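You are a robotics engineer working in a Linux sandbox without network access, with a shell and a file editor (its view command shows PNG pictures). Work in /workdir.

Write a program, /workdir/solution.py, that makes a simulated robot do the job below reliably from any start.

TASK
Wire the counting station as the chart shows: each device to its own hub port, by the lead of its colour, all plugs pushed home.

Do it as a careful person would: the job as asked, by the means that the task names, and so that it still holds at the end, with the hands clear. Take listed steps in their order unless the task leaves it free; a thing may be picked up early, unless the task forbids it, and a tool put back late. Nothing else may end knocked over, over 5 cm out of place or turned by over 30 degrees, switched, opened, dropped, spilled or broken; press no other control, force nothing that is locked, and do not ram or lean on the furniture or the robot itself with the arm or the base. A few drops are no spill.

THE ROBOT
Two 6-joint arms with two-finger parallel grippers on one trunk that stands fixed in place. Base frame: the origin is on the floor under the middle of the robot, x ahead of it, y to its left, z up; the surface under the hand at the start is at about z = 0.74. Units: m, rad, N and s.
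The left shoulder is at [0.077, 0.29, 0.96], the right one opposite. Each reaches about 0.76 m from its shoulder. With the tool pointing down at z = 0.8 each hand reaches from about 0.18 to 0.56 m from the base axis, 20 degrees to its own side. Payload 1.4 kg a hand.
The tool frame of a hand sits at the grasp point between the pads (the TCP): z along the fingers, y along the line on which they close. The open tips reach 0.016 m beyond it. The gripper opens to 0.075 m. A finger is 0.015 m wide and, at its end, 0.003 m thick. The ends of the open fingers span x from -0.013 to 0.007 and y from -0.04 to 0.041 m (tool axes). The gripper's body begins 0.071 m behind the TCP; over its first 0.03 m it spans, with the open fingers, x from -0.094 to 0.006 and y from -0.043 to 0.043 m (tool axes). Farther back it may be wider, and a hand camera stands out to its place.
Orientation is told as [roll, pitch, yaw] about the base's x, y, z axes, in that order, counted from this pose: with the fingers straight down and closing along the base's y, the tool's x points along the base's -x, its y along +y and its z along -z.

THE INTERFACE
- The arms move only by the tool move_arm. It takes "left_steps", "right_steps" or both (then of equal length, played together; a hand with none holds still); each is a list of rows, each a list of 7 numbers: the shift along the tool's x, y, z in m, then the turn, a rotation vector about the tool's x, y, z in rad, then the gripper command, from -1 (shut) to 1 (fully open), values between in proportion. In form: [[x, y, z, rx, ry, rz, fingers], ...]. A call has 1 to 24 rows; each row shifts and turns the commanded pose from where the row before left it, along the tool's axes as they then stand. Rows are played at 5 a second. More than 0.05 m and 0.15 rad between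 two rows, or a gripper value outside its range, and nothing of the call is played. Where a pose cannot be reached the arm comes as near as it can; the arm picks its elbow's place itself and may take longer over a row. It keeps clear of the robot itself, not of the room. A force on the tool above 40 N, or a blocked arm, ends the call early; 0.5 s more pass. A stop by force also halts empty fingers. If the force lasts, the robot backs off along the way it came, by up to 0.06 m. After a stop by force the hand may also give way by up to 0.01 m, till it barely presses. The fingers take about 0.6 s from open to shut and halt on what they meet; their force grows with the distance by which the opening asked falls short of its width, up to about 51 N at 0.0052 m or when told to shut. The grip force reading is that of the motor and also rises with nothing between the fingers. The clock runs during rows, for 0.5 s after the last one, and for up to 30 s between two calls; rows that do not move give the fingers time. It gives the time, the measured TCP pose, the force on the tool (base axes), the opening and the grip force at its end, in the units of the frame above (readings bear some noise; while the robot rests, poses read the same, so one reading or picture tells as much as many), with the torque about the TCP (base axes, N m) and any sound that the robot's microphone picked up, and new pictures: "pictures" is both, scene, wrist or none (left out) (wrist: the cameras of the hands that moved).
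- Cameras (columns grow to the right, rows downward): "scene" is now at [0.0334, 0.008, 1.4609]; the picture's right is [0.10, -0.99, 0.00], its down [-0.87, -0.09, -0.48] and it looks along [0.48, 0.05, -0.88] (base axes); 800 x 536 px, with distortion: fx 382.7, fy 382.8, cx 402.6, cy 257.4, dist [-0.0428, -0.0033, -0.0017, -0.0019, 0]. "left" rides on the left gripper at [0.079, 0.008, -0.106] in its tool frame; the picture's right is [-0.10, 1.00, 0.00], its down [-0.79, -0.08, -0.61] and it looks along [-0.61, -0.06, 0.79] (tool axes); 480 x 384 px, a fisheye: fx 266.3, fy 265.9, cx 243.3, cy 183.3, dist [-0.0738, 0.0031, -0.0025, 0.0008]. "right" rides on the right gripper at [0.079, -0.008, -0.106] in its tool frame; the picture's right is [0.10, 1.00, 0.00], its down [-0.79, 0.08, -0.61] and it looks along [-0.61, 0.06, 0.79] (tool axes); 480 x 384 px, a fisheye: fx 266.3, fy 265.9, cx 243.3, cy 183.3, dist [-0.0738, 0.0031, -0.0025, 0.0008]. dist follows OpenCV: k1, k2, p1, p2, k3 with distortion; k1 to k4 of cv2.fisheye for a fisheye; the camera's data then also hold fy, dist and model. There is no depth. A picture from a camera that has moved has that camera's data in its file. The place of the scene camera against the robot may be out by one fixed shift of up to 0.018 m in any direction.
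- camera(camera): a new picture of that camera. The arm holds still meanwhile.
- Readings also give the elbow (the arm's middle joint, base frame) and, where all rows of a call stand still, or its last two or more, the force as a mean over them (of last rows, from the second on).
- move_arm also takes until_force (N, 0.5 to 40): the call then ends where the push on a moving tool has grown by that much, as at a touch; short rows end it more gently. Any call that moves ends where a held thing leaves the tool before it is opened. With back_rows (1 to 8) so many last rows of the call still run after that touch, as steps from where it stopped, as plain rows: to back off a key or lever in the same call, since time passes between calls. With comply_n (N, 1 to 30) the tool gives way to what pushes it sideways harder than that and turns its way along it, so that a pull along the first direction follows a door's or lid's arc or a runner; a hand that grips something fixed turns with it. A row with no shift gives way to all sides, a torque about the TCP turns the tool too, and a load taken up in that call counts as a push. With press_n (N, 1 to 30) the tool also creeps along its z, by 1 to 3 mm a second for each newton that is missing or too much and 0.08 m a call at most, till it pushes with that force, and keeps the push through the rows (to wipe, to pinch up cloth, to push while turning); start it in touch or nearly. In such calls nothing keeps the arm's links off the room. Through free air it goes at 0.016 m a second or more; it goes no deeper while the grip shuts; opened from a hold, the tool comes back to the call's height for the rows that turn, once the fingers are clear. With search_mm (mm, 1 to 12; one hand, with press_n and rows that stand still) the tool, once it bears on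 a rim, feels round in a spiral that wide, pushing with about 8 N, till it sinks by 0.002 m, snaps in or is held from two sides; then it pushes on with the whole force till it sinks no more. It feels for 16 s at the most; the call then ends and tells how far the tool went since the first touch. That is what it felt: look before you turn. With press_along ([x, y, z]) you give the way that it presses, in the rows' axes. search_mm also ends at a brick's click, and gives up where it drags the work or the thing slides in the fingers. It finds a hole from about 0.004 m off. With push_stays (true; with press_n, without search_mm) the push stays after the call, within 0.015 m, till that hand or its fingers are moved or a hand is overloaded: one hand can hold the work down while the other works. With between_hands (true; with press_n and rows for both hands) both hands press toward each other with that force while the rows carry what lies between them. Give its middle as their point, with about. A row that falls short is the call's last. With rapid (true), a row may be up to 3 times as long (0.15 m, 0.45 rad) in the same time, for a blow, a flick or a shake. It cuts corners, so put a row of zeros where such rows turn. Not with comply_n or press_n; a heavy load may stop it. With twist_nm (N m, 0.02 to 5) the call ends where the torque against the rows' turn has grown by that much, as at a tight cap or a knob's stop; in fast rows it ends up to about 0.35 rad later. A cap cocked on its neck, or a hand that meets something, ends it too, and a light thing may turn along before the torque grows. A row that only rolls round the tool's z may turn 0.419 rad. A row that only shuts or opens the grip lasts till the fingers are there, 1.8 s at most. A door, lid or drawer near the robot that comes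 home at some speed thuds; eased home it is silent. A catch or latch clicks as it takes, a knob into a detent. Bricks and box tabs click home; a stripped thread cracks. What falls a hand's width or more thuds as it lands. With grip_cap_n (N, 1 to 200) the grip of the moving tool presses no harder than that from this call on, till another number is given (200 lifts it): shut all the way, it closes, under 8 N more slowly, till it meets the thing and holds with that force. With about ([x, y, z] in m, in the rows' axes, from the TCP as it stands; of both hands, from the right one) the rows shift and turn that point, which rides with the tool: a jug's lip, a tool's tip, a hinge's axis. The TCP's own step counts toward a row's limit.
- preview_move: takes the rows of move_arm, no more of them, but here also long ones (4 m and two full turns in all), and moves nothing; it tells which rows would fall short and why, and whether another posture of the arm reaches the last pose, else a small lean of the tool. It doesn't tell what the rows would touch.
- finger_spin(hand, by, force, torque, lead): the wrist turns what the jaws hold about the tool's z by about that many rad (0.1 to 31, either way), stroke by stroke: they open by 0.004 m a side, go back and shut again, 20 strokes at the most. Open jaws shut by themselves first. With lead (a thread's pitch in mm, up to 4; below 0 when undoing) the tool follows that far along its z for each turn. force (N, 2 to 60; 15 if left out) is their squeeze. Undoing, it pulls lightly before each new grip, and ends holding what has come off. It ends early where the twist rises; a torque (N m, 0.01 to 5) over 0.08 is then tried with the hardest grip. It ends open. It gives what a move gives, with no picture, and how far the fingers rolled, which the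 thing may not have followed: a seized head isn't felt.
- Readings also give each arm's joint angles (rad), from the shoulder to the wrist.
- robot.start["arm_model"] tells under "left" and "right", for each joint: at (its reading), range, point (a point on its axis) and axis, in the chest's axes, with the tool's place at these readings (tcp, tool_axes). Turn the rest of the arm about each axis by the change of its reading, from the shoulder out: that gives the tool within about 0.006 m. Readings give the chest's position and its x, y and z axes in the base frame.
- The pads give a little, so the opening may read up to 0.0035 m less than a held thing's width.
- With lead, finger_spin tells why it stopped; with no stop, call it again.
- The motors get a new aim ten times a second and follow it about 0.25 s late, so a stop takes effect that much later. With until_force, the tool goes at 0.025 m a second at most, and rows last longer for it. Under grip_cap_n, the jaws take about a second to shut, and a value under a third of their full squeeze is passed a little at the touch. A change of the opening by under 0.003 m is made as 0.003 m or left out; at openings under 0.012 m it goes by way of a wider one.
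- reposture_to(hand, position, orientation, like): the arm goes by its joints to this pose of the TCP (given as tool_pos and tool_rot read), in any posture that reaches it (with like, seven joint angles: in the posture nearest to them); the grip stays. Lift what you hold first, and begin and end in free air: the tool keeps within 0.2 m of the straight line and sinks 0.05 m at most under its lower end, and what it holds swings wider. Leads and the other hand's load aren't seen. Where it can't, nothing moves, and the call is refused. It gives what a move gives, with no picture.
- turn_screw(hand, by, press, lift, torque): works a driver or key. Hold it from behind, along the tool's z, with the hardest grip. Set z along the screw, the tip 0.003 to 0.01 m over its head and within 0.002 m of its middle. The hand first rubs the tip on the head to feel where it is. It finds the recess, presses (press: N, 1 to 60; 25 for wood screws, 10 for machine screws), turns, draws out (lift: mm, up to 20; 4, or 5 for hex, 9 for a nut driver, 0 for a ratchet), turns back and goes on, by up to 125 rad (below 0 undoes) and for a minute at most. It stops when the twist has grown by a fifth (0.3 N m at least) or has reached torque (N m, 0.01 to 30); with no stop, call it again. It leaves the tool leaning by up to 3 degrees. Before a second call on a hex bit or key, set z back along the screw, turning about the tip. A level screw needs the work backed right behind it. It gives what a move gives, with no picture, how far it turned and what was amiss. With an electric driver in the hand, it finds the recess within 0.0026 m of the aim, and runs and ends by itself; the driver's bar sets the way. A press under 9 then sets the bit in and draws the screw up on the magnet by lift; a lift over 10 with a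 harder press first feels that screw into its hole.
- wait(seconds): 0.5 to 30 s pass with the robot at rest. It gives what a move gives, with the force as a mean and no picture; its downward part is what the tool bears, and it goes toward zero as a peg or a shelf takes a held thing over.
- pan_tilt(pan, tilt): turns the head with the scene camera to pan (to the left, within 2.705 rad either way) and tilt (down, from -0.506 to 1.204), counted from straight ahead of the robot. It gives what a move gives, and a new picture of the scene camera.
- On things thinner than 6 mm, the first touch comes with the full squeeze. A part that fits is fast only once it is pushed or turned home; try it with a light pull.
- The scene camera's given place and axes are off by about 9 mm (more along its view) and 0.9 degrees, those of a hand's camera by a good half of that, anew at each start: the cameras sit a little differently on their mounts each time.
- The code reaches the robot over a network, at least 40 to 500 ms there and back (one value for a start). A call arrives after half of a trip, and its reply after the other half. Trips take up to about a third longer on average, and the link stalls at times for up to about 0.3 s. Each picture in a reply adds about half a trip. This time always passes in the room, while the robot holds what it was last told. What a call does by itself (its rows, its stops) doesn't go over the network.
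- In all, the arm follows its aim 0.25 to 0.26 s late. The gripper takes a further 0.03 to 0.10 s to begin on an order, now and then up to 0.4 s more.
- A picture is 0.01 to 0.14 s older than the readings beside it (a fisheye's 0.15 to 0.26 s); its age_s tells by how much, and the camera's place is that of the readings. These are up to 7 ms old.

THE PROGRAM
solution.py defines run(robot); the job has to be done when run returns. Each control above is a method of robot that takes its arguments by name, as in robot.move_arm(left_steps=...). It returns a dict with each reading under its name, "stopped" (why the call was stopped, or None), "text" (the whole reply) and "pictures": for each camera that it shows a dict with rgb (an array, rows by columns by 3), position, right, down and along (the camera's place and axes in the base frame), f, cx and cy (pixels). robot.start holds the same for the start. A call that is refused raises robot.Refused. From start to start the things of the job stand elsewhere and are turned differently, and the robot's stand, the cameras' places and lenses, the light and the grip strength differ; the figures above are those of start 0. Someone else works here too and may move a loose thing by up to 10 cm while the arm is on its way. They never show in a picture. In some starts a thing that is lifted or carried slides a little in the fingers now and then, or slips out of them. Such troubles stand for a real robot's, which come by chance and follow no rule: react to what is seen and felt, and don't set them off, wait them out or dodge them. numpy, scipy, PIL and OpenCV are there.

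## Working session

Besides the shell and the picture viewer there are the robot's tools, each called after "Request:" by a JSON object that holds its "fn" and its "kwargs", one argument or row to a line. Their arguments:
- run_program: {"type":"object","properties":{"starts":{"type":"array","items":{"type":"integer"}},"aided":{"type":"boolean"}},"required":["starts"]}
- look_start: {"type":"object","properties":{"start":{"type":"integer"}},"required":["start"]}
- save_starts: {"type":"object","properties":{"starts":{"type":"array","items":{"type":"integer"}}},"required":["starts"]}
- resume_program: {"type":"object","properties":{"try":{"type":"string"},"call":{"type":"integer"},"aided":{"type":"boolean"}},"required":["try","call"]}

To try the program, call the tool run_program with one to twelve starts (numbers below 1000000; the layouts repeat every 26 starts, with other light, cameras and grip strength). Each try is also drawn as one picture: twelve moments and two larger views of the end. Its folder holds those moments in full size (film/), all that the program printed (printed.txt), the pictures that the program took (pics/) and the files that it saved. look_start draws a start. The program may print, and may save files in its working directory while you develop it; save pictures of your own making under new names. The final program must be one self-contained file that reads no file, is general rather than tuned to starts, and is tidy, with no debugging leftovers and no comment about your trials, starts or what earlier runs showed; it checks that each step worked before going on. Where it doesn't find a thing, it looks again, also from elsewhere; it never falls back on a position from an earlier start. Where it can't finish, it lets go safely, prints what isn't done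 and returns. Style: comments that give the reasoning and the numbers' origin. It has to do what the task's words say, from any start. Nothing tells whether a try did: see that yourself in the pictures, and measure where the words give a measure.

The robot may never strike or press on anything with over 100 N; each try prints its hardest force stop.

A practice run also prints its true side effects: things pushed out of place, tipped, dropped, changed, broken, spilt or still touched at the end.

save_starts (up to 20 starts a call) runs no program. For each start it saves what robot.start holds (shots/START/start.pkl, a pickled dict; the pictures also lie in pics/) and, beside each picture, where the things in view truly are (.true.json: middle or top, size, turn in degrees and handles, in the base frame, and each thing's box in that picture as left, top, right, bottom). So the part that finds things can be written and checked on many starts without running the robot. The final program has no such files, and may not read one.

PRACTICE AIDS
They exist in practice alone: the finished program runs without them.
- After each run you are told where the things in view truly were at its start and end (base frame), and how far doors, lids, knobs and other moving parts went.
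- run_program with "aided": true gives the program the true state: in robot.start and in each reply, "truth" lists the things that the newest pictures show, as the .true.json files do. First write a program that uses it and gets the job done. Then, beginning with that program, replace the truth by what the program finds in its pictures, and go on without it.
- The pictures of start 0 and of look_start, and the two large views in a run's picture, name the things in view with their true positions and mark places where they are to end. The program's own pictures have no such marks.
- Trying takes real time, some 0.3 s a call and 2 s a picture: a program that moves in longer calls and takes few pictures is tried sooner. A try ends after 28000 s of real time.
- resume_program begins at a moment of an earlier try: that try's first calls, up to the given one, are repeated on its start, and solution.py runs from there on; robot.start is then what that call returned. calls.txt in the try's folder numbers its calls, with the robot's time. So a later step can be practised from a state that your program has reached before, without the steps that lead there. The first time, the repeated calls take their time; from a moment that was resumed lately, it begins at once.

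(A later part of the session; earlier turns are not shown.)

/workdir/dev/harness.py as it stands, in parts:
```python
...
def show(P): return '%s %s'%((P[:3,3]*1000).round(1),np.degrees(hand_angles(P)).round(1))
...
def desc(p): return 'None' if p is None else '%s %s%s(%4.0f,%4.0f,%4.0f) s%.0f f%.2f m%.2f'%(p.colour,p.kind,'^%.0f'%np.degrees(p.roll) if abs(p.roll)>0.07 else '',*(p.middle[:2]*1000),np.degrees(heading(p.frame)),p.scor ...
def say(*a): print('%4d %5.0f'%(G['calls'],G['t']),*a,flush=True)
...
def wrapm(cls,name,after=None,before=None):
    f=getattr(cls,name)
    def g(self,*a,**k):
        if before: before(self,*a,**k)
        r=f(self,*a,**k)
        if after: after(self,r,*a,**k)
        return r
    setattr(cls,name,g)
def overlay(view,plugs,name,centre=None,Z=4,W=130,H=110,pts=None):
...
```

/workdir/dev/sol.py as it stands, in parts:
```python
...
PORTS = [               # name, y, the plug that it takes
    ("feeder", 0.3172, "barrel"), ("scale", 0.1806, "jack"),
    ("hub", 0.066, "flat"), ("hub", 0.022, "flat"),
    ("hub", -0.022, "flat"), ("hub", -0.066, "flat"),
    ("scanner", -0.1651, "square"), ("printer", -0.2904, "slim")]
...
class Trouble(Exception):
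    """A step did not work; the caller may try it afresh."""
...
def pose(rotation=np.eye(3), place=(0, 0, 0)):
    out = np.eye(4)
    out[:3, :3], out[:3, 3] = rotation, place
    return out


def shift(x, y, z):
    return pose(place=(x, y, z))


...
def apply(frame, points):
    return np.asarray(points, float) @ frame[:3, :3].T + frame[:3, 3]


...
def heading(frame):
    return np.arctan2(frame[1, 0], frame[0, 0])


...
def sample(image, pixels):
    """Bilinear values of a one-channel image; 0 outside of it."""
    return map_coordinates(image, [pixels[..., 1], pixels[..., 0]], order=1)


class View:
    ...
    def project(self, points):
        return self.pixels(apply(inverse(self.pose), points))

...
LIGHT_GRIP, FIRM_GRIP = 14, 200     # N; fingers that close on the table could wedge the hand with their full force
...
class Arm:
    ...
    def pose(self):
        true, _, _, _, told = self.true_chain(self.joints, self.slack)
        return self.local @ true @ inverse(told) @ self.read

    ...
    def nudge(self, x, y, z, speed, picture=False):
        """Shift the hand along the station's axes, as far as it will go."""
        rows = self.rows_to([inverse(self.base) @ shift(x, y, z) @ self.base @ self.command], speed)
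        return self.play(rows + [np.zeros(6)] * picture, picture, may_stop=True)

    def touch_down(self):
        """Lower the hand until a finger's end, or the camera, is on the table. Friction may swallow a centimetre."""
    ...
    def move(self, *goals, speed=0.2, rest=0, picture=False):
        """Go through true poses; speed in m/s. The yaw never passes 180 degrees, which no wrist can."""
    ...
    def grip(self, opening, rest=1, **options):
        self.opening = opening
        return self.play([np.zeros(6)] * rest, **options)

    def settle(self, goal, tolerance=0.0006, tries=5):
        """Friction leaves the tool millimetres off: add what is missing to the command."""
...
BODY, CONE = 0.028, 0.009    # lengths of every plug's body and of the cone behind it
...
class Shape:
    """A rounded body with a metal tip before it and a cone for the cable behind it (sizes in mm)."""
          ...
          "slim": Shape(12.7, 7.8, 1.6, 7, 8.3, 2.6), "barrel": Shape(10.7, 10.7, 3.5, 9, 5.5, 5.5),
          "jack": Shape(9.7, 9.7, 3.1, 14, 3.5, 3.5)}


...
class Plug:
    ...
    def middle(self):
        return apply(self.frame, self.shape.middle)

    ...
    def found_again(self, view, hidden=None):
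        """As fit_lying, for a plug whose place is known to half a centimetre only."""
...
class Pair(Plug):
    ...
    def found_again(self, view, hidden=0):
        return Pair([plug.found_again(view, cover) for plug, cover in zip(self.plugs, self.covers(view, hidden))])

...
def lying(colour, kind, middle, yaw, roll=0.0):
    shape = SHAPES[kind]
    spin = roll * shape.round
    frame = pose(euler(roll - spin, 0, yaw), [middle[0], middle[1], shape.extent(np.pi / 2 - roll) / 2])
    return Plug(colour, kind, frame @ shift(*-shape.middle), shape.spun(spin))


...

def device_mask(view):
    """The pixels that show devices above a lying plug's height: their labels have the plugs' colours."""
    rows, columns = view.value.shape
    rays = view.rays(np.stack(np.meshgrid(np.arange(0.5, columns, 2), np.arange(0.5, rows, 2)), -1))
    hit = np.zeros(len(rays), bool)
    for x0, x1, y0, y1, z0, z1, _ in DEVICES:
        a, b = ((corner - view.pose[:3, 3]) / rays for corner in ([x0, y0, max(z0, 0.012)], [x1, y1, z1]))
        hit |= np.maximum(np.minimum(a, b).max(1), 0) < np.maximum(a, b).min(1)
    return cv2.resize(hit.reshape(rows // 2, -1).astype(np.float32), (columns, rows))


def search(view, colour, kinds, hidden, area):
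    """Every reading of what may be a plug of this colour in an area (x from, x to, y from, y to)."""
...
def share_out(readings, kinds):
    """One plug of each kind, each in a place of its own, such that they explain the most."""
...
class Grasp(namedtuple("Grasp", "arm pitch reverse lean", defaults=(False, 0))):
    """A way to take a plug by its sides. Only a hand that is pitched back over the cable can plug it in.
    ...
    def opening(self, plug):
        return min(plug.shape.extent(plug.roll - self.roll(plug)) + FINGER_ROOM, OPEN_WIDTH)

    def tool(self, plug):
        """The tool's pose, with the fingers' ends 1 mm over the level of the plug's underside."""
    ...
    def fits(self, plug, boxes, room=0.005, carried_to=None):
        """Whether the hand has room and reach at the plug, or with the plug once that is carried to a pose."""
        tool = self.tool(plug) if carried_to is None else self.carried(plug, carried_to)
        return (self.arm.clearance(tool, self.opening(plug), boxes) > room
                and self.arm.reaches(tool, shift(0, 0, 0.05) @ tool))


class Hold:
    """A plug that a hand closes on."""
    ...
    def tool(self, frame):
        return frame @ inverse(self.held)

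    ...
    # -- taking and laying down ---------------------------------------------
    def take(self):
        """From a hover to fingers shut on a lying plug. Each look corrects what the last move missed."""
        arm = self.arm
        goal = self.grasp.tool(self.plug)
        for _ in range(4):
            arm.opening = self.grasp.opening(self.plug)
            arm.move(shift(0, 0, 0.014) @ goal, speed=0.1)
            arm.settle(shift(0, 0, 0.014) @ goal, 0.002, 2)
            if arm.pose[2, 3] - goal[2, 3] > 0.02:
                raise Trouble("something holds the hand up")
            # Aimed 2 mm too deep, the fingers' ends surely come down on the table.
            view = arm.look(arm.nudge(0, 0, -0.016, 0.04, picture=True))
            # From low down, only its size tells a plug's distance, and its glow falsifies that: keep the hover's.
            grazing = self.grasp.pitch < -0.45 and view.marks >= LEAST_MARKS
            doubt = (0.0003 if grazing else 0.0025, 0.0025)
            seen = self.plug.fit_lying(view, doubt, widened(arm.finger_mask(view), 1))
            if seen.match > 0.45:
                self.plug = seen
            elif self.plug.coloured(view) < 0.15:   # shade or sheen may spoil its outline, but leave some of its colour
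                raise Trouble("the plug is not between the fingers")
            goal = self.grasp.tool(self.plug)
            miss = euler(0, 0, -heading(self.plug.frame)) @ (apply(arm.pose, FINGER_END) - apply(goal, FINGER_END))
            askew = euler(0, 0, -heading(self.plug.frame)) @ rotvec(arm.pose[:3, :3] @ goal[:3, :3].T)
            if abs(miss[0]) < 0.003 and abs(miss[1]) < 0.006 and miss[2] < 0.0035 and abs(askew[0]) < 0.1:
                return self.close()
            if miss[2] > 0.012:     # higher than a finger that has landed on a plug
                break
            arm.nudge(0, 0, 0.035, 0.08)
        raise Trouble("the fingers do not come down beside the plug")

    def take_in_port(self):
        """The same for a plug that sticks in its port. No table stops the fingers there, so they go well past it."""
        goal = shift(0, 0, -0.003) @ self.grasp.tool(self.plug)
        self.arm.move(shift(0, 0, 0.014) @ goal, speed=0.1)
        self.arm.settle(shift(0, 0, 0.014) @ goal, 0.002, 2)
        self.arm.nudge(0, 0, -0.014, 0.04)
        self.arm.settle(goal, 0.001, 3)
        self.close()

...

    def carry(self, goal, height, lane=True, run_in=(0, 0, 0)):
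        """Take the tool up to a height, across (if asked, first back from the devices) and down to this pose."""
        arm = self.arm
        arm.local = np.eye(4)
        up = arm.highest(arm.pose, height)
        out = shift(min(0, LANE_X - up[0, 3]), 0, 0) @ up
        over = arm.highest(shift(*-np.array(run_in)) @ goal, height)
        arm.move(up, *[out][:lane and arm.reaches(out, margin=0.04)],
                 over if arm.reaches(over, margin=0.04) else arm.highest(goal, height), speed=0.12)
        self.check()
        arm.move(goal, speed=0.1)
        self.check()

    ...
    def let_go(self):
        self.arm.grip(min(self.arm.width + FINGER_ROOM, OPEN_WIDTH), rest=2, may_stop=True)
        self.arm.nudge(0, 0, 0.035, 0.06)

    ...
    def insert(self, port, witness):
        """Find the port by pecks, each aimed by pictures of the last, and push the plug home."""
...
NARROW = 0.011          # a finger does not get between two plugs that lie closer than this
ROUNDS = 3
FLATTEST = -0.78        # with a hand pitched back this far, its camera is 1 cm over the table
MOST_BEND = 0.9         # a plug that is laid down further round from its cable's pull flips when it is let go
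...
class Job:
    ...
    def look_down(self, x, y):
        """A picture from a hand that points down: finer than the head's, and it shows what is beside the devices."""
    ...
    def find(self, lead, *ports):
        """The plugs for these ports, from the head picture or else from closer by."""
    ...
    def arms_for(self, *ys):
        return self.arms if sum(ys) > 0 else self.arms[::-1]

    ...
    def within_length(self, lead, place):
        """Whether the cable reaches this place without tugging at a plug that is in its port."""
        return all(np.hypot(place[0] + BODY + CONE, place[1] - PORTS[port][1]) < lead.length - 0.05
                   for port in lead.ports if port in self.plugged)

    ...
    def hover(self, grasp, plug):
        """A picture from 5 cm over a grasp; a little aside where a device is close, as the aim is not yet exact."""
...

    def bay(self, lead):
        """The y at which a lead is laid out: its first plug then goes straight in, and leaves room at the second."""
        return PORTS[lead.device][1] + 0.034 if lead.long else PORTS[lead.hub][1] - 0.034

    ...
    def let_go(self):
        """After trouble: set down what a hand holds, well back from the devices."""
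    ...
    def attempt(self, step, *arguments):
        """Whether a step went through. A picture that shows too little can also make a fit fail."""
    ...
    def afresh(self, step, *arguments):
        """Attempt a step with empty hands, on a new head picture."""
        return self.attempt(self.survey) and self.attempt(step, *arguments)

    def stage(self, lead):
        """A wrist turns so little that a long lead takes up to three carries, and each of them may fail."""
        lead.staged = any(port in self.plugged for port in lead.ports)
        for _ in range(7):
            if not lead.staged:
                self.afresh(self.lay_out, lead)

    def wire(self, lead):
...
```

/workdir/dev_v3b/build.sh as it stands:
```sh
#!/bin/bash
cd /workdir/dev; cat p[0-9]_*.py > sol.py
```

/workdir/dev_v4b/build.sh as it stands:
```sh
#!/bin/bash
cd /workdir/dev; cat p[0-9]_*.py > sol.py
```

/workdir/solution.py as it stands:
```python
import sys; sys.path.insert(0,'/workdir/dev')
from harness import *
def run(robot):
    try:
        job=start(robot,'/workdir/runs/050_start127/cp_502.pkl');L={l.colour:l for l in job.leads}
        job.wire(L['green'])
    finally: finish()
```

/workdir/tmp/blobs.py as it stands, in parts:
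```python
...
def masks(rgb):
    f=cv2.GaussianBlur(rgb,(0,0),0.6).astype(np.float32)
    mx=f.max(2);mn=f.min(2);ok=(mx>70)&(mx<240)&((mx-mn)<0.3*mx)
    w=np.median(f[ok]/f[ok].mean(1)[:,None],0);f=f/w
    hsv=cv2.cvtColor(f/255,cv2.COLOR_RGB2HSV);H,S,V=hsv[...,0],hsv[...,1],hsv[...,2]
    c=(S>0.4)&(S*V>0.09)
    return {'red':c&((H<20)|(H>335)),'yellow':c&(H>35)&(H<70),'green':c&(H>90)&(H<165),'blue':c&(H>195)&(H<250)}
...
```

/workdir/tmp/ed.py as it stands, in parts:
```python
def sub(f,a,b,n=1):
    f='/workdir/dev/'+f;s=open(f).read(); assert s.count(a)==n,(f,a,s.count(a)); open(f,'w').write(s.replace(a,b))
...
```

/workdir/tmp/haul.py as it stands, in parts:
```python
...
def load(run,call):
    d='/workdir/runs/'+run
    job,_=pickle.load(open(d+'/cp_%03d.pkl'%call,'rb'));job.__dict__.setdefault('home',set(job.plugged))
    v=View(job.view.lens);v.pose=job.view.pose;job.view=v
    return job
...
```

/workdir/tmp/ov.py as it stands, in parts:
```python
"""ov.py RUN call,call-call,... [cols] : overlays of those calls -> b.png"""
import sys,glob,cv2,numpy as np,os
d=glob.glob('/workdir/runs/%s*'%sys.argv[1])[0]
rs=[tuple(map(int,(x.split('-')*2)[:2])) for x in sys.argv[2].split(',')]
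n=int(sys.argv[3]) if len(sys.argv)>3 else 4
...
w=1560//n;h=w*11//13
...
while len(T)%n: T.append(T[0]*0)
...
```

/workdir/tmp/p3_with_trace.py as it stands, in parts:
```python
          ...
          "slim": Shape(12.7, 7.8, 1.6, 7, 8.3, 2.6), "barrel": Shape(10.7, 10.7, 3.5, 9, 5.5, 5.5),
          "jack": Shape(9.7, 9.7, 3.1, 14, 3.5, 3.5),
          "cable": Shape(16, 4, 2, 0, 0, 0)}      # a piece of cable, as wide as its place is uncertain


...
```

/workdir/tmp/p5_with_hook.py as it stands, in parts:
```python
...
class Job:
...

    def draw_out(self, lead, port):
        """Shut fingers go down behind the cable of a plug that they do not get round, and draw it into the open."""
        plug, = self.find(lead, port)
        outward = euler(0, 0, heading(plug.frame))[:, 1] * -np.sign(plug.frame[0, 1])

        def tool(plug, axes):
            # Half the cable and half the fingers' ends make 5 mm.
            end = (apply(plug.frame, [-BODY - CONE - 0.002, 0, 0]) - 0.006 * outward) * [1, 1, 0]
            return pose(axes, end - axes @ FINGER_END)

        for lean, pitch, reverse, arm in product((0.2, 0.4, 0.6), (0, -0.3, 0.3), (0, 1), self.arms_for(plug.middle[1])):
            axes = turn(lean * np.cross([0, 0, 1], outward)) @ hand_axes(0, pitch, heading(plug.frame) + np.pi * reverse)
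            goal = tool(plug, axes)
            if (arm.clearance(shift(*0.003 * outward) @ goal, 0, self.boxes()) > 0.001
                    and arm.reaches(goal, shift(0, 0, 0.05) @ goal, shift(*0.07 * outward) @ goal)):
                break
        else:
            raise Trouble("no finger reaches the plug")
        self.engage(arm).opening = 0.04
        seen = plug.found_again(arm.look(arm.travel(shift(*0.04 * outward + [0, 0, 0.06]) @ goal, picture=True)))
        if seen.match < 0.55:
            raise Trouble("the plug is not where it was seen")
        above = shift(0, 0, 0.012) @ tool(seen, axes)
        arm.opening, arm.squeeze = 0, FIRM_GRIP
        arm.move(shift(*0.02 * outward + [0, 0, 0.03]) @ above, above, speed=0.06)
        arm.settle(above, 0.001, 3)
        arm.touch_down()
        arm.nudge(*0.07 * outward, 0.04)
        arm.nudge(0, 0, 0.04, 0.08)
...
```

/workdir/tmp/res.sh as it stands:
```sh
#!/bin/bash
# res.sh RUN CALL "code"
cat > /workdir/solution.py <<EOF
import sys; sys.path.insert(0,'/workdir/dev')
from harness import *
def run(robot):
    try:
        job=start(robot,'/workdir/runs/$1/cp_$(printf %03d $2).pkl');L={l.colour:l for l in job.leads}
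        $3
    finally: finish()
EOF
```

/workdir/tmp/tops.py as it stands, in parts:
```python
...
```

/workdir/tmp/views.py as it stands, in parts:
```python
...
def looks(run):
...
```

```bash
cd /workdir; cat runs/051_start127/log.txt | cut -c1-200; python3 tmp/ov.py 051_start127 500-540 5
```

```text
 503     0 SURVEY home [1, 2, 3, 4, 5, 6, 7]
 503     0   sees radi green barrel( -74, 360,  97) s335 f0.73 m0.93
 504  1214   hover green barrel( -76, 357,  97) s0 f0.00 m0.93 tilt -3 off [-1.5 -2.5  1.9] marks 50
 508  1220   takefit barrel along 0.0003 marks 43 m 0.77 loose 0.78 moved [-0.4 -0.3 -0.7] [-0.5  0.7 -0.8] [(np.float64(0.77), 29)]
 510  1225   took left pitch (-0.7, False, 0) green barrel( -76, 357,  98) s0 f0.00 m0.77 w 13.3 held [-12.7   0.   23.7] [180. -41. 180.] end in plug [-18.4   0.   -5.8]
 510  1225   carry left barrel [-52.2 317.2  43.6] [  0. -41.   0.] (0.048, False)
 515  1237     tip barrel [-16.9  -1.7  -0.4] rpy [-0.3  1.8  0. ] m0.80 end [-19.3  -5.1] p-42.8 F [-1. -2.  0.] marks 96
 517  1240     tip barrel [-3.6  1.8  1.1] rpy [ 0.  -0.9  0.1] m0.74 end [-19.6  -4.5] p-42.3 F [-1.  1. -1.] marks 93
 519  1246     tip barrel [ 2.1  0.9 -0.9] rpy [ 0.1 -0.2  0.1] m0.72 end [-19.6  -5.1] p-42.0 F [-6. -1. -1.] marks 87
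 519  1246     push barrel 12
 521  1250     tip barrel [ 4.3  0.8 -0.6] rpy [0.1 0.2 0.1] m0.81 end [-19.7  -5.3] p-42.4 F [-0.  0. -1.] marks 87
 521  1250     push barrel 19
 522  1257    ! move_arm None snap []
 528  1271   inspect 0 x -0.4 m0.89 marks 194
 528  1271 END home [0, 1, 2, 3, 4, 5, 6, 7] cpu 3 MB 151
```

View /workdir/tmp/b.png

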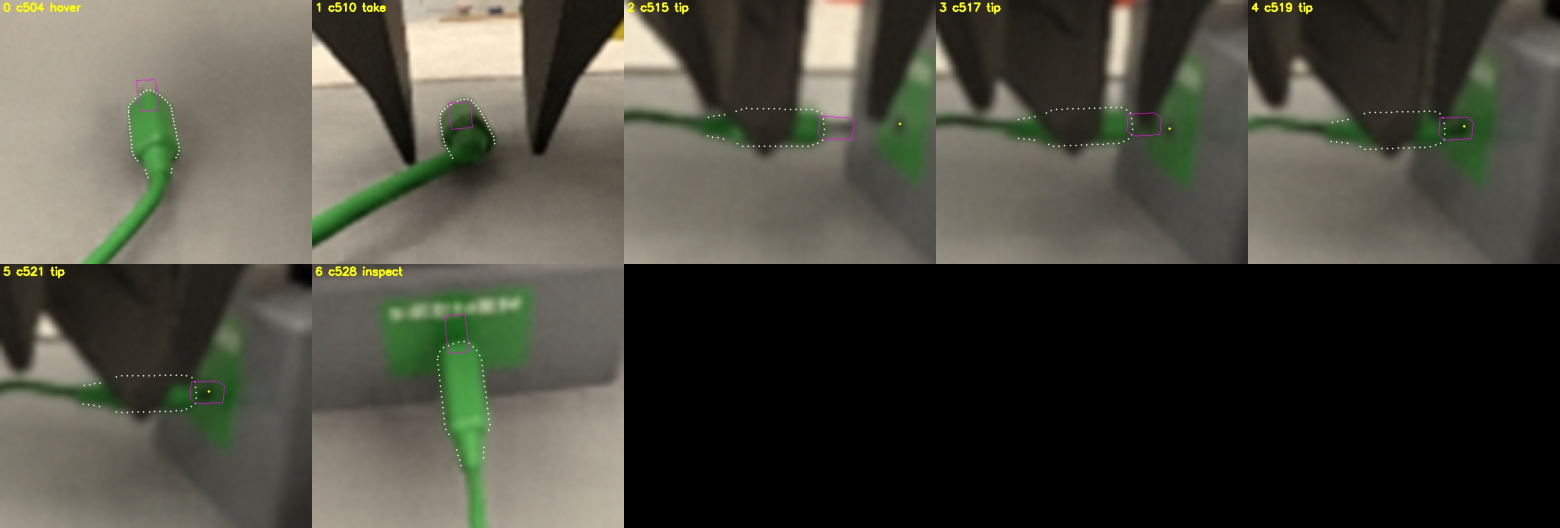

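```bash
cd /workdir; bash tmp/res.sh 050_start127 307 "job.wire(L['green'])"
```

```text
(no output)
```

Request:
{"fn": "resume_program", "kwargs": {
  "try": "050_start127",
  "call": 307
}}

```text
start 127: the program ran to its end; ended at 885 s after 56 calls; force stops 0; side effects: none; picture: runs/052_start127/film.png
truly, at the start (base frame, m): green lead middle [0.529, 0.42, 0.742]; green flat plug middle [0.419, 0.338, 0.745], turned 85.0 degrees; green barrel plug middle [0.423, 0.386, 0.745], turned 85.0 degrees; blue lead middle [0.397, -0.09, 0.742]; blue flat plug middle [0.366, 0.0, 0.745], turned 5.0 degrees; blue jack plug middle [0.414, 0.007, 0.745], turned 5.0 degrees; red lead middle [0.391, 0.185, 0.742]; red flat plug middle [0.417, 0.097, 0.745], turned -179.0 degrees; red square plug middle [0.369, 0.094, 0.746], turned -179.0 degrees; yellow lead middle [0.601, -0.395, 0.742]; yellow flat plug middle [0.472, -0.428, 0.745], turned 94.0 degrees; yellow slim plug middle [0.47, -0.38, 0.744], turned 94.0 degrees; wiring chart middle [0.696, 0.086, 0.873], turned -101.0 degrees
truly, at the end (base frame, m): green lead middle [0.329, 0.387, 0.754]; green flat plug middle [0.436, 0.353, 0.745], turned 179.0 degrees; green barrel plug middle [0.446, 0.325, 0.776], turned 87.0 degrees; blue lead middle [0.37, 0.134, 0.76]; blue flat plug middle [0.446, 0.076, 0.776], turned -90.0 degrees; blue jack plug middle [0.448, 0.19, 0.776], turned -90.0 degrees; red lead middle [0.361, -0.106, 0.761]; red flat plug middle [0.446, -0.056, 0.775], turned -90.0 degrees; red square plug middle [0.448, -0.155, 0.776], turned -90.0 degrees; yellow lead middle [0.335, -0.146, 0.756]; yellow flat plug middle [0.446, -0.012, 0.775], turned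 -90.0 degrees; yellow slim plug middle [0.445, -0.28, 0.776], turned -90.0 degrees; wiring chart middle [0.696, 0.086, 0.873], turned -101.0 degrees; blank block middle [0.378, -0.591, 0.75], turned -13.0 degrees; letter f block middle [0.376, -0.649, 0.752], turned -78.0 degrees; figure five block middle [0.436, -0.591, 0.752], turned -84.0 degrees
```

```bash
cd /workdir; cat runs/052_start127/log.txt | cut -c1-200; python3 tmp/tops.py 052_start127
```

```text
 308     0 SURVEY home [1, 2, 4, 5, 6, 7]
 308     0   sees radi green flat( -63, 354, -72) s518 f0.82 m0.80 green barrel( -94, 346,  -5) s356 f0.77 m0.87
 309   733   hover green barrel( -99, 346,  -2) s0 f0.00 m0.69 tilt 3 off [-4.9 -0.4  3.7] marks 190
 312   739   takefit barrel along 0.0003 marks 161 m 0.51 loose 0.49 moved [-0.6 -0.2  0.1] [ 1.  -0.3 -0.5] [(np.float64(0.51), 23)]
 314   744   took left pitch (-0.7, False, 0) green barrel(-100, 346,  -2) s0 f0.00 m0.51 w 13.3 held [-13.8   0.   17.9] [180.  -32.4 180. ] end in plug [-16.9   0.   -8.5]
 314   744   carry left barrel [-48.2 317.2  41.7] [  0.  -32.4   0. ] (0.048, False)
 319   752     tip barrel [-15.7  -0.4  -2.8] rpy [ 0.   6.9 -0.3] m0.85 end [-20.   -8.3] p-39.0 F [-0. -1. -0.] marks 95
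 321   756     tip barrel [-4.   0.5  1.2] rpy [-0.1  0.4 -0.2] m0.80 end [-20.2  -8.1] p-39.6 F [-1.  0.  0.] marks 93
 323   762     tip barrel [ 2.7  1.  -0.5] rpy [ 0.3 -0.4  0.2] m0.73 end [-20.3  -8.2] p-39.2 F [-7.  1.  0.] marks 88
 323   762     push barrel 12
 325   766     tip barrel [ 4.3  1.  -0.5] rpy [ 0.3 -0.1  0.1] m0.70 end [-20.3  -8.2] p-39.3 F [-2.  0. -1.] marks 87
 325   766     push barrel 19
 326   773    ! move_arm None snap []
 332   787   inspect 0 x -1.0 m0.94 marks 206
 335   791 SURVEY home [0, 1, 2, 4, 5, 6, 7]
 335   791   sees radi green flat( -25, 345, -91) s360 f0.60 m0.78
Setback: no grasp reaches the plug
 336   797   inspect 3 none marks 307
 339   802 SURVEY home [0, 1, 2, 4, 5, 6, 7]
 339   802   sees radi green flat( -25, 345, -87) s357 f0.59 m0.75
 339   802   detour left pitch -0.6 rev False lean 1 -> [-76.8 245.9  19.7] [ 13.9 -33.6 -69.3]
 340   809   hover green flat( -25, 347, -91) s0 f0.00 m0.94 tilt -0 off [-0.1  1.7 -0. ] marks 47
Setback: no grasp reaches the plug
 341   815   inspect 3 none marks 303
 344   820 SURVEY home [0, 1, 2, 4, 5, 6, 7]
 344   820   sees radi green flat( -25, 345, -91) s366 f0.60 m0.80
Setback: no grasp reaches the plug
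 345   826   inspect 3 none marks 315
 348   831 SURVEY home [0, 1, 2, 4, 5, 6, 7]
 348   831   sees radi green flat( -25, 345, -90) s374 f0.62 m0.78
 348   831   detour left pitch -0.6 rev False lean 1 -> [-76.7 246.   19.7] [ 13.9 -33.6 -70.4]
 349   839   hover green flat( -27, 345, -91) s0 f0.00 m0.94 tilt -1 off [-1.4  0.  -0.5] marks 23
Setback: no grasp reaches the plug
 350   844   inspect 3 none marks 309
 353   849 SURVEY home [0, 1, 2, 4, 5, 6, 7]
 353   849   sees radi green flat( -25, 345, -91) s373 f0.62 m0.78
Setback: no grasp reaches the plug
 354   855   inspect 3 none marks 312
 357   860 SURVEY home [0, 1, 2, 4, 5, 6, 7]
 357   860   sees radi green flat( -25, 345, -91) s360 f0.59 m0.79
Setback: no grasp reaches the plug
 358   866   inspect 3 none marks 312
 361   871 SURVEY home [0, 1, 2, 4, 5, 6, 7]
 361   871   sees radi green flat( -25, 345, -90) s368 f0.61 m0.78
 361   871   detour left pitch -0.6 rev False lean 1 -> [-76.7 246.   19.7] [ 13.9 -33.6 -70.5]
 362   879   hover green flat( -27, 345, -91) s0 f0.00 m0.93 tilt -1 off [-1.4 -0.5 -0.8] marks 22
Setback: no grasp reaches the plug
 363   884   inspect 3 none marks 311
 363   884 END home [0, 1, 2, 4, 5, 6, 7] cpu 18 MB 186
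2 distinct
```

View /workdir/tmp/a.png

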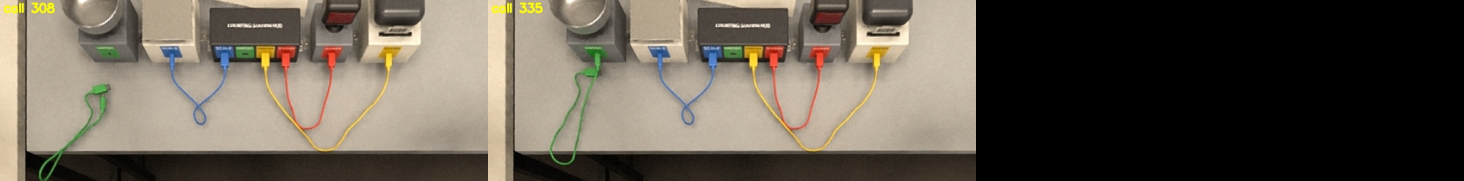

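```bash
cd /workdir; for d in runs/04[0-9]_* runs/050_*; do f=$d/log.txt; [ -f $f ] || f=$d/printed.txt; grep -h "Setback" $f | sed 's/[0-9.]\+ mm/N mm/; s/\[.*\]//' | sort -u | sed "s|$| @$(basename $d)|"; done | awk -F' @' '{c[$1]++; w[$1]=w[$1]" "$2} END{for(k in c) print c[k], k, (c[k]<8? w[k]:"")}' | sort -rn; ls -d runs/04[0-9]_* runs/050_* | wc -l
```

```text
4 Setback: the plug is not between the fingers  046_start109 046_start110 047_start110 047_start116
2 Setback: the tip does not find the port  040_start14 048_start5022
2 Setback: the looks at the plug do not agree  041_start36 050_start127
2 Setback: the fingers do not come down beside the plug  040_start18 046_start109
2 Setback: no grasp reaches the plug  041_start36 046_start109
1 Setback: the right hand cannot reach   043_start55
1 Setback: the right arm stopped (stopped in row 14 (right hand): the force on the tool passed its limit at 40 N (the readings are from after the stop); the commanded pose is now the measured one)  041_start36
1 Setback: the right arm stopped (stopped in row 12 (right hand): the force on the tool passed its limit at 40 N (the readings are from after the stop); the commanded pose is now the measured one)  041_start36
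1 Setback: the plug slipped out  041_start36
1 Setback: the plug has tipped in the fingers, which now reach the device before it is home  050_start127
1 Setback: the left hand cannot reach   046_start109
1 Setback: the lead is not where it was seen  048_start124
1 Setback: the fingers hold N mm, which is not the plug's width  050_start127
1 Setback: something holds the hand up  050_start127
1 Setback: from close by, the grasp does not suit the lead  050_start124
1 Setback: a plug is not in sight  050_start127
79
```

```bash
cd /workdir; grep -h "sees radi" runs/04[4-8]_*/log.txt runs/050_*/log.txt 2>/dev/null | python3 -c "
import sys,re,collections
c=collections.Counter()
for l in sys.stdin:
    ms=re.findall(r'(\w+) (flat|barrel|jack|square|slim)\S*?\(\s*(-?\d+),\s*(-?\d+),\s*(-?\d+)\)',l)
    if len(ms)==1 and 'None' not in l:
        m=ms[0]; c[(m[0],m[1],int(m[2])//10*10)]+=1
for k in sorted(c): print(k,c[k])
"; python3 tmp/ov.py 052_start127 340,349 2
```

```text
('blue', 'jack', -180) 1
('blue', 'jack', -110) 1
('blue', 'jack', -50) 5
('blue', 'jack', -40) 37
('blue', 'jack', -30) 3
('green', 'barrel', -100) 2
('green', 'barrel', -90) 4
('green', 'barrel', -80) 6
('green', 'barrel', -50) 1
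('green', 'flat', -60) 18
('green', 'flat', -50) 20
('green', 'flat', -40) 5
('red', 'square', -80) 1
('red', 'square', -50) 1
('red', 'square', -40) 31
('red', 'square', -30) 11
('yellow', 'flat', -120) 1
('yellow', 'flat', -110) 1
('yellow', 'flat', -100) 1
('yellow', 'flat', -90) 1
('yellow', 'flat', -80) 2
('yellow', 'flat', -70) 26
('yellow', 'flat', -60) 14
('yellow', 'flat', -40) 1
```

View /workdir/tmp/b.png

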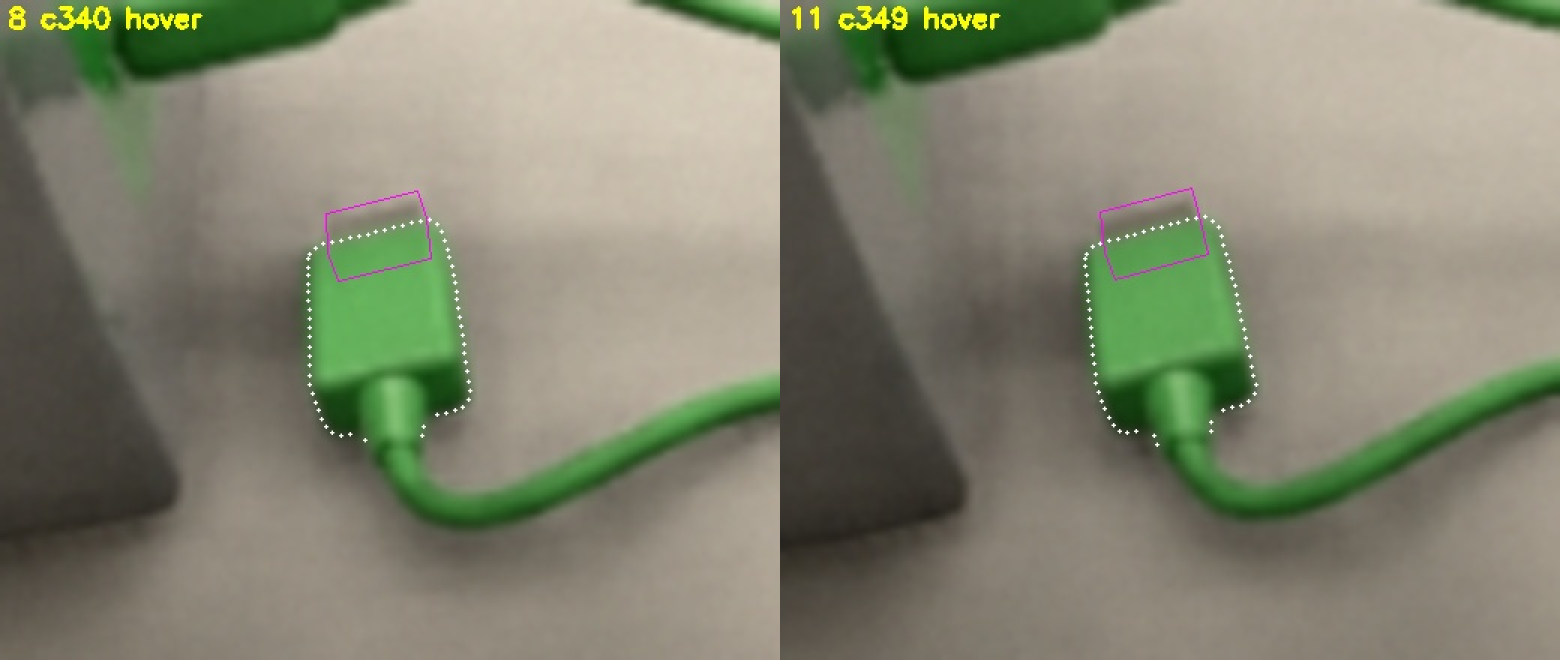

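```bash
cd /workdir; cat > tmp/e2.py <<'EOF'
import sys; sys.path.insert(0,'/workdir/tmp')
from ed import *
sub(P,'''          "jack": Shape(9.7, 9.7, 3.1, 14, 3.5, 3.5)}
''','''          "jack": Shape(9.7, 9.7, 3.1, 14, 3.5, 3.5),
          "cable": Shape(12, 4, 2, 0, 0, 0)}    # a stretch of the 4 mm cable, as wide as its place is in doubt
''')
sub(P,'''def device_mask(view):''','''def cable_behind(view, plug):
    """Places and headings along the first 7 cm of a lying plug's cable, as far as its colour can be followed."""
    mask = cv2.GaussianBlur(view.masks[plug.colour], (0, 0), 1)
    place, yaw = apply(plug.frame, [-BODY - CONE, 0, 0]), heading(plug.frame)
    for _ in range(12):
        yaws = yaw + np.linspace(-0.9, 0.9, 19)
        ways = place - np.multiply.outer([0.003, 0.006, 0.009], np.c_[np.cos(yaws), np.sin(yaws), 0 * yaws])
        shown = sample(mask, view.project(ways)).mean(0)
        if shown.max() < 0.4:
            return
        place, yaw = ways[1, shown.argmax()], yaws[shown.argmax()]
        yield place, yaw


def device_mask(view):''')
sub(H,'''        for _ in range(4):
            arm.opening = self.grasp.opening(self.plug)
            arm.move(shift(0, 0, 0.014) @ goal, speed=0.1)
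            arm.settle(shift(0, 0, 0.014) @ goal, 0.002, 2)
            if arm.pose''','''        for _ in range(4):
            self.poise(goal)
            if arm.pose''')
sub(H,'''    def take(self):
''','''    def poise(self, goal):
        """Bring the open fingers to just above a plug's height over this pose."""
        self.arm.opening = self.grasp.opening(self.plug)
        self.arm.move(shift(0, 0, 0.014) @ goal, speed=0.1)
        self.arm.settle(shift(0, 0, 0.014) @ goal, 0.002, 2)

    def take(self):
''')
sub(H,'''        self.arm.move(shift(0, 0, 0.014) @ goal, speed=0.1)
        self.arm.settle(shift(0, 0, 0.014) @ goal, 0.002, 2)
        self.arm.nudge(0, 0, -0.014, 0.04)
''','''        self.poise(goal)
        self.arm.nudge(0, 0, -0.014, 0.04)
''')
sub(H,'''    def carry(self, goal''','''    def drag(self, x, y):
        """From a hover, pinch a cable on the table and draw it along this far."""
        arm = self.arm
        self.poise(self.grasp.tool(self.plug))
        arm.touch_down()
        arm.squeeze = LIGHT_GRIP
        arm.grip(0, rest=6)
        arm.nudge(0, 0, 0.008, 0.03)
        arm.nudge(x, y, 0, 0.05)
        self.let_go()

    def carry(self, goal''')
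sub(J,'''    def bay(self, lead):''','''    def draw_out(self, lead, port):
        """Draw a plug into the open by its cable, which can be pinched further back and at a slant."""
        plug, = self.find(lead, port)
        view, hidden = self.look_down(-0.07, np.clip(plug.middle[1], -0.45, 0.45))
        boxes = self.boxes()
        for (place, yaw), slant in product(cable_behind(view, plug.found_again(view, hidden)), (0, 0.5, -0.5)):
            # Straight back from the devices, which also turns the plug to face them; if it is there, towards its port.
            x = DRAW_X - place[0]
            y = 0 if abs(x) > 0.04 else np.copysign(0.05, PORTS[port][1] - place[1])
            piece = lying(lead.colour, "cable", place, yaw + slant)
            for grasp in (Grasp(*way) for way in product(self.arms_for(place[1]), (-0.3, -0.6, 0), (False, True))):
                if (self.within_length(lead, place + [x, y, 0]) and grasp.fits(piece, boxes)
                        and grasp.fits(piece, boxes, carried_to=shift(x, y, 0) @ piece.frame)):
                    self.hover(grasp, piece)
                    self.hold = Hold(grasp, piece)
                    self.hold.drag(x, y)
                    self.hold = None
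                    return
        raise Trouble("no grasp reaches the cable")

    def bay(self, lead):''')
sub(J,'''ROUNDS = 3
''','''DRAW_X = -0.13          # a cable that is drawn back to here leaves its plug midway on the free strip of the table
ROUNDS = 3
''')
sub(J,'''            for _ in range(7):
                if port not in self.home and not self.afresh(self.connect, lead, port):
                    self.attempt(self.inspect, port)    # the plug may have stayed in the port
''','''            failures = 0
            for _ in range(7):
                if port not in self.home and not self.afresh(self.connect, lead, port):
                    self.attempt(self.inspect, port)    # the plug may have stayed in the port
                    failures += 1
                    if failures % 2 == 0 and port not in self.plugged:      # it would fail again as it lies
                        self.afresh(self.draw_out, lead, port)
''')
EOF
python3 tmp/e2.py && bash dev/build.sh
cat >> dev/harness.py <<'EOF'
wrapm(Hold,'drag',lambda h,r,*a:say('  dragged'),lambda h,x,y:(say('  drag',h.arm.side,h.grasp[1:],desc(h.plug),round(x*1000),round(y*1000)),overlay(G['view'],[h.plug],'drag',Z=2,W=260,H=220)))
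wrapm(Hold,'let_go',None,lambda h:h.plug.kind=='cable' and say('  pinch w',h.arm.width,show(h.arm.pose)))
EOF
cat > tmp/t_trace.py <<'EOF'
import sys; sys.path.insert(0,'/workdir/tmp')
from views import *
import re
tiles=[]
for run in sys.argv[1:]:
    R=looks(run); seen=set()
    for l in open('/workdir/runs/%s/log.txt'%run):
        if 'sees fish' not in l: continue
        c=int(l.split()[0]); r=[r for r in R if r['call']==c][-1]; v=view(r)
        ms=re.findall(r'(\w+) (flat|barrel|jack|square|slim)\S*?\(\s*(-?\d+),\s*(-?\d+),\s*(-?\d+)\)',l)
        key=tuple((int(m[2])//8,int(m[3])//8) for m in ms)
        if not ms or key in seen: continue
        seen.add(key)
        im=cv2.resize(v.lens['rgb'][:,:,::-1],None,fx=2,fy=2,interpolation=cv2.INTER_CUBIC)
        for m in ms:
            p=lying(m[0],m[1],np.array([int(m[2]),int(m[3])])/1000,np.radians(int(m[4]))).found_again(v)
            for place,yaw in cable_behind(v,p): cv2.circle(im,tuple(np.round(v.project(place)*2+.5).astype(int)),2,(255,0,255),-1)
        u=(v.project(p.middle)*2)
        tiles.append(cv2.getRectSubPix(im,(380,380),(float(np.clip(u[0],0,950)),float(np.clip(u[1]-60,0,760))))[::-1,::-1])
tiles=tiles[:12]
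while len(tiles)%4: tiles.append(0*tiles[0])
cv2.imwrite('/workdir/tmp/b.png',np.vstack([np.hstack(tiles[i:i+4]) for i in range(0,len(tiles),4)]))
EOF
grep -c "sees fish" runs/04[4-8]_*/log.txt runs/050_*/log.txt | grep -v ":0"; python3 tmp/t_trace.py 050_start127 $(grep -l "sees fish" runs/04[4-8]_*/log.txt runs/050_*/log.txt | grep -v start127 | cut -d/ -f2)
```

```text
runs/047_start115/log.txt:2
runs/048_start123/log.txt:1
runs/048_start900001/log.txt:1
runs/050_start127/log.txt:15
```

View /workdir/tmp/b.png

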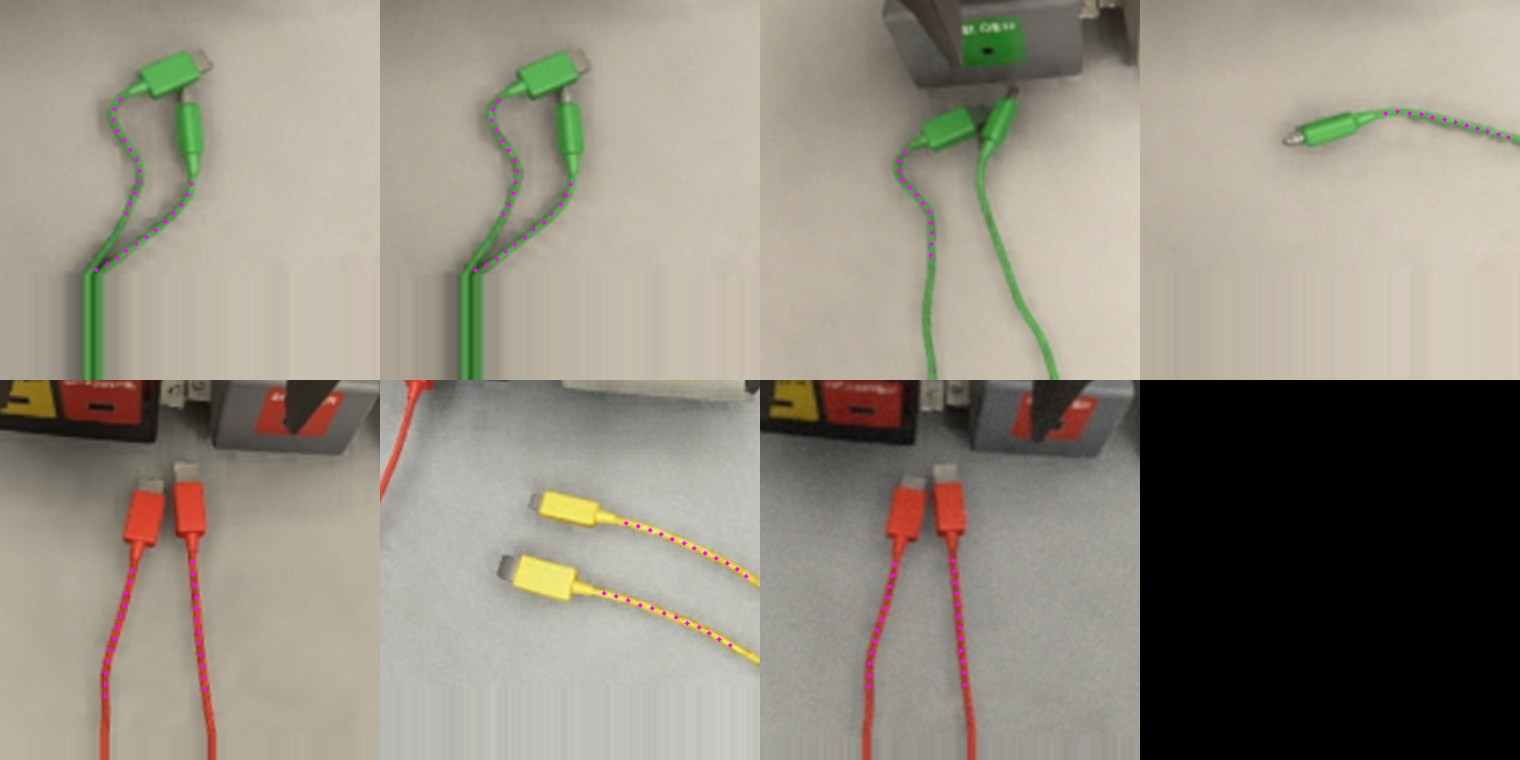

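```bash
cd /workdir; cat > tmp/t_miss.py <<'EOF'
import sys; sys.path.insert(0,'/workdir/tmp')
from views import *
import sol
Shape.spin=0
R=looks('050_start127')
job,_=pickle.load(open('/workdir/runs/050_start127/cp_401.pkl','rb'))
print([(p.kind,p.middle.round(3)) for l in job.leads for p in l.wrong])
def desc(p): return '%s(%4.0f,%4.0f,%4.0f) s%.0f f%.2f m%.2f'%(p.kind,*(p.middle[:2]*1000),np.degrees(heading(p.frame)),p.score,p.fill,p.match)
f=sol.match_at
def g(view,signed,colour,kinds,spot):
    r=f(view,signed,colour,kinds,spot);print('spot',(spot*1000).round());[print('    ',desc(p)) for p in r];return r
sol.match_at=g
r=[r for r in R if r['call']==402][-1]; v=view(r)
rd=search(v,'green',['flat','barrel'],device_mask(v),(-0.205,0.14,0.2,0.5))
print([p and desc(p) for p in share_out(rd,['flat','barrel']).values()])
EOF
python3 tmp/t_miss.py; bash tmp/res.sh 050_start127 307 "job.wire(L['green'])"
```

```text
[]
spot [-31. 346.   5.]
     flat( -31, 344, -67) s567 f0.89 m0.90
     flat( -31, 344, 112) s471 f0.79 m0.73
     flat( -34, 344, 108) s364 f0.88 m0.33
     flat( -34, 343, -69) s404 f0.90 m0.49
     barrel( -34, 347,  98) s318 f0.93 m0.26
     barrel( -34, 345, -75) s336 f0.90 m0.43
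spot [-33. 320.   5.]
     flat( -29, 330,-100) s305 f0.71 m0.23
     flat( -29, 329,  85) s244 f0.57 m0.20
     flat( -31, 329,-101) s271 f0.78 m0.21
     flat( -30, 327,  95) s207 f0.61 m0.12
     barrel( -30, 328, -80) s250 f0.84 m0.16
     barrel( -31, 330,  98) s192 f0.64 m0.16
spot [-19. 312.   5.]
     flat( -27, 324, -86) s272 f0.63 m0.16
     flat( -25, 324, 100) s157 f0.34 m0.25
     flat( -30, 321, -68) s252 f0.70 m0.16
     flat( -30, 322, 116) s149 f0.42 m0.17
     barrel( -29, 321, -69) s251 f0.81 m0.19
     barrel( -27, 319, 119) s140 f0.46 m0.16
spot [-39. 360.   5.]
     flat( -33, 350, 107) s360 f0.67 m0.42
     flat( -31, 344, -67) s350 f0.52 m0.91
     flat( -34, 347,  98) s304 f0.74 m0.27
     flat( -32, 344, -65) s271 f0.56 m0.57
     barrel( -35, 350,  96) s301 f0.85 m0.29
     barrel( -29, 345, -60) s220 f0.59 m0.40
spot [-21. 332.   5.]
     flat( -31, 344, 112) s472 f0.79 m0.74
     flat( -31, 344, -67) s532 f0.84 m0.90
     flat( -34, 343, 107) s349 f0.86 m0.31
     flat( -34, 343, -70) s398 f0.87 m0.55
     barrel( -33, 346,  95) s298 f0.88 m0.27
     barrel( -30, 328, -79) s265 f0.85 m0.16
['flat( -31, 344, -67) s567 f0.89 m0.90', None]
```

Request:
{"fn": "resume_program", "kwargs": {
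  "try": "050_start127",
  "call": 307
}}

```text
start 127: the program ran to its end; ended at 964 s after 99 calls; force stops 0; side effects: none; picture: runs/053_start127/film.png
truly, at the start (base frame, m): green lead middle [0.529, 0.42, 0.742]; green flat plug middle [0.419, 0.338, 0.745], turned 85.0 degrees; green barrel plug middle [0.423, 0.386, 0.745], turned 85.0 degrees; blue lead middle [0.397, -0.09, 0.742]; blue flat plug middle [0.366, 0.0, 0.745], turned 5.0 degrees; blue jack plug middle [0.414, 0.007, 0.745], turned 5.0 degrees; red lead middle [0.391, 0.185, 0.742]; red flat plug middle [0.417, 0.097, 0.745], turned -179.0 degrees; red square plug middle [0.369, 0.094, 0.746], turned -179.0 degrees; yellow lead middle [0.601, -0.395, 0.742]; yellow flat plug middle [0.472, -0.428, 0.745], turned 94.0 degrees; yellow slim plug middle [0.47, -0.38, 0.744], turned 94.0 degrees; wiring chart middle [0.696, 0.086, 0.873], turned -101.0 degrees
truly, at the end (base frame, m): green lead middle [0.348, 0.173, 0.754]; green flat plug middle [0.446, 0.032, 0.776], turned -90.0 degrees; green barrel plug middle [0.446, 0.325, 0.776], turned 89.0 degrees; blue lead middle [0.37, 0.134, 0.76]; blue flat plug middle [0.446, 0.076, 0.776], turned -90.0 degrees; blue jack plug middle [0.448, 0.19, 0.776], turned -90.0 degrees; red lead middle [0.361, -0.106, 0.761]; red flat plug middle [0.446, -0.056, 0.775], turned -90.0 degrees; red square plug middle [0.448, -0.155, 0.776], turned -90.0 degrees; yellow lead middle [0.335, -0.146, 0.756]; yellow flat plug middle [0.446, -0.012, 0.775], turned -90.0 degrees; yellow slim plug middle [0.445, -0.28, 0.776], turned -90.0 degrees; wiring chart middle [0.696, 0.086, 0.873], turned -101.0 degrees; blank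 block middle [0.378, -0.591, 0.75], turned -13.0 degrees; letter f block middle [0.376, -0.649, 0.752], turned -78.0 degrees; figure five block middle [0.436, -0.591, 0.752], turned -84.0 degrees
```

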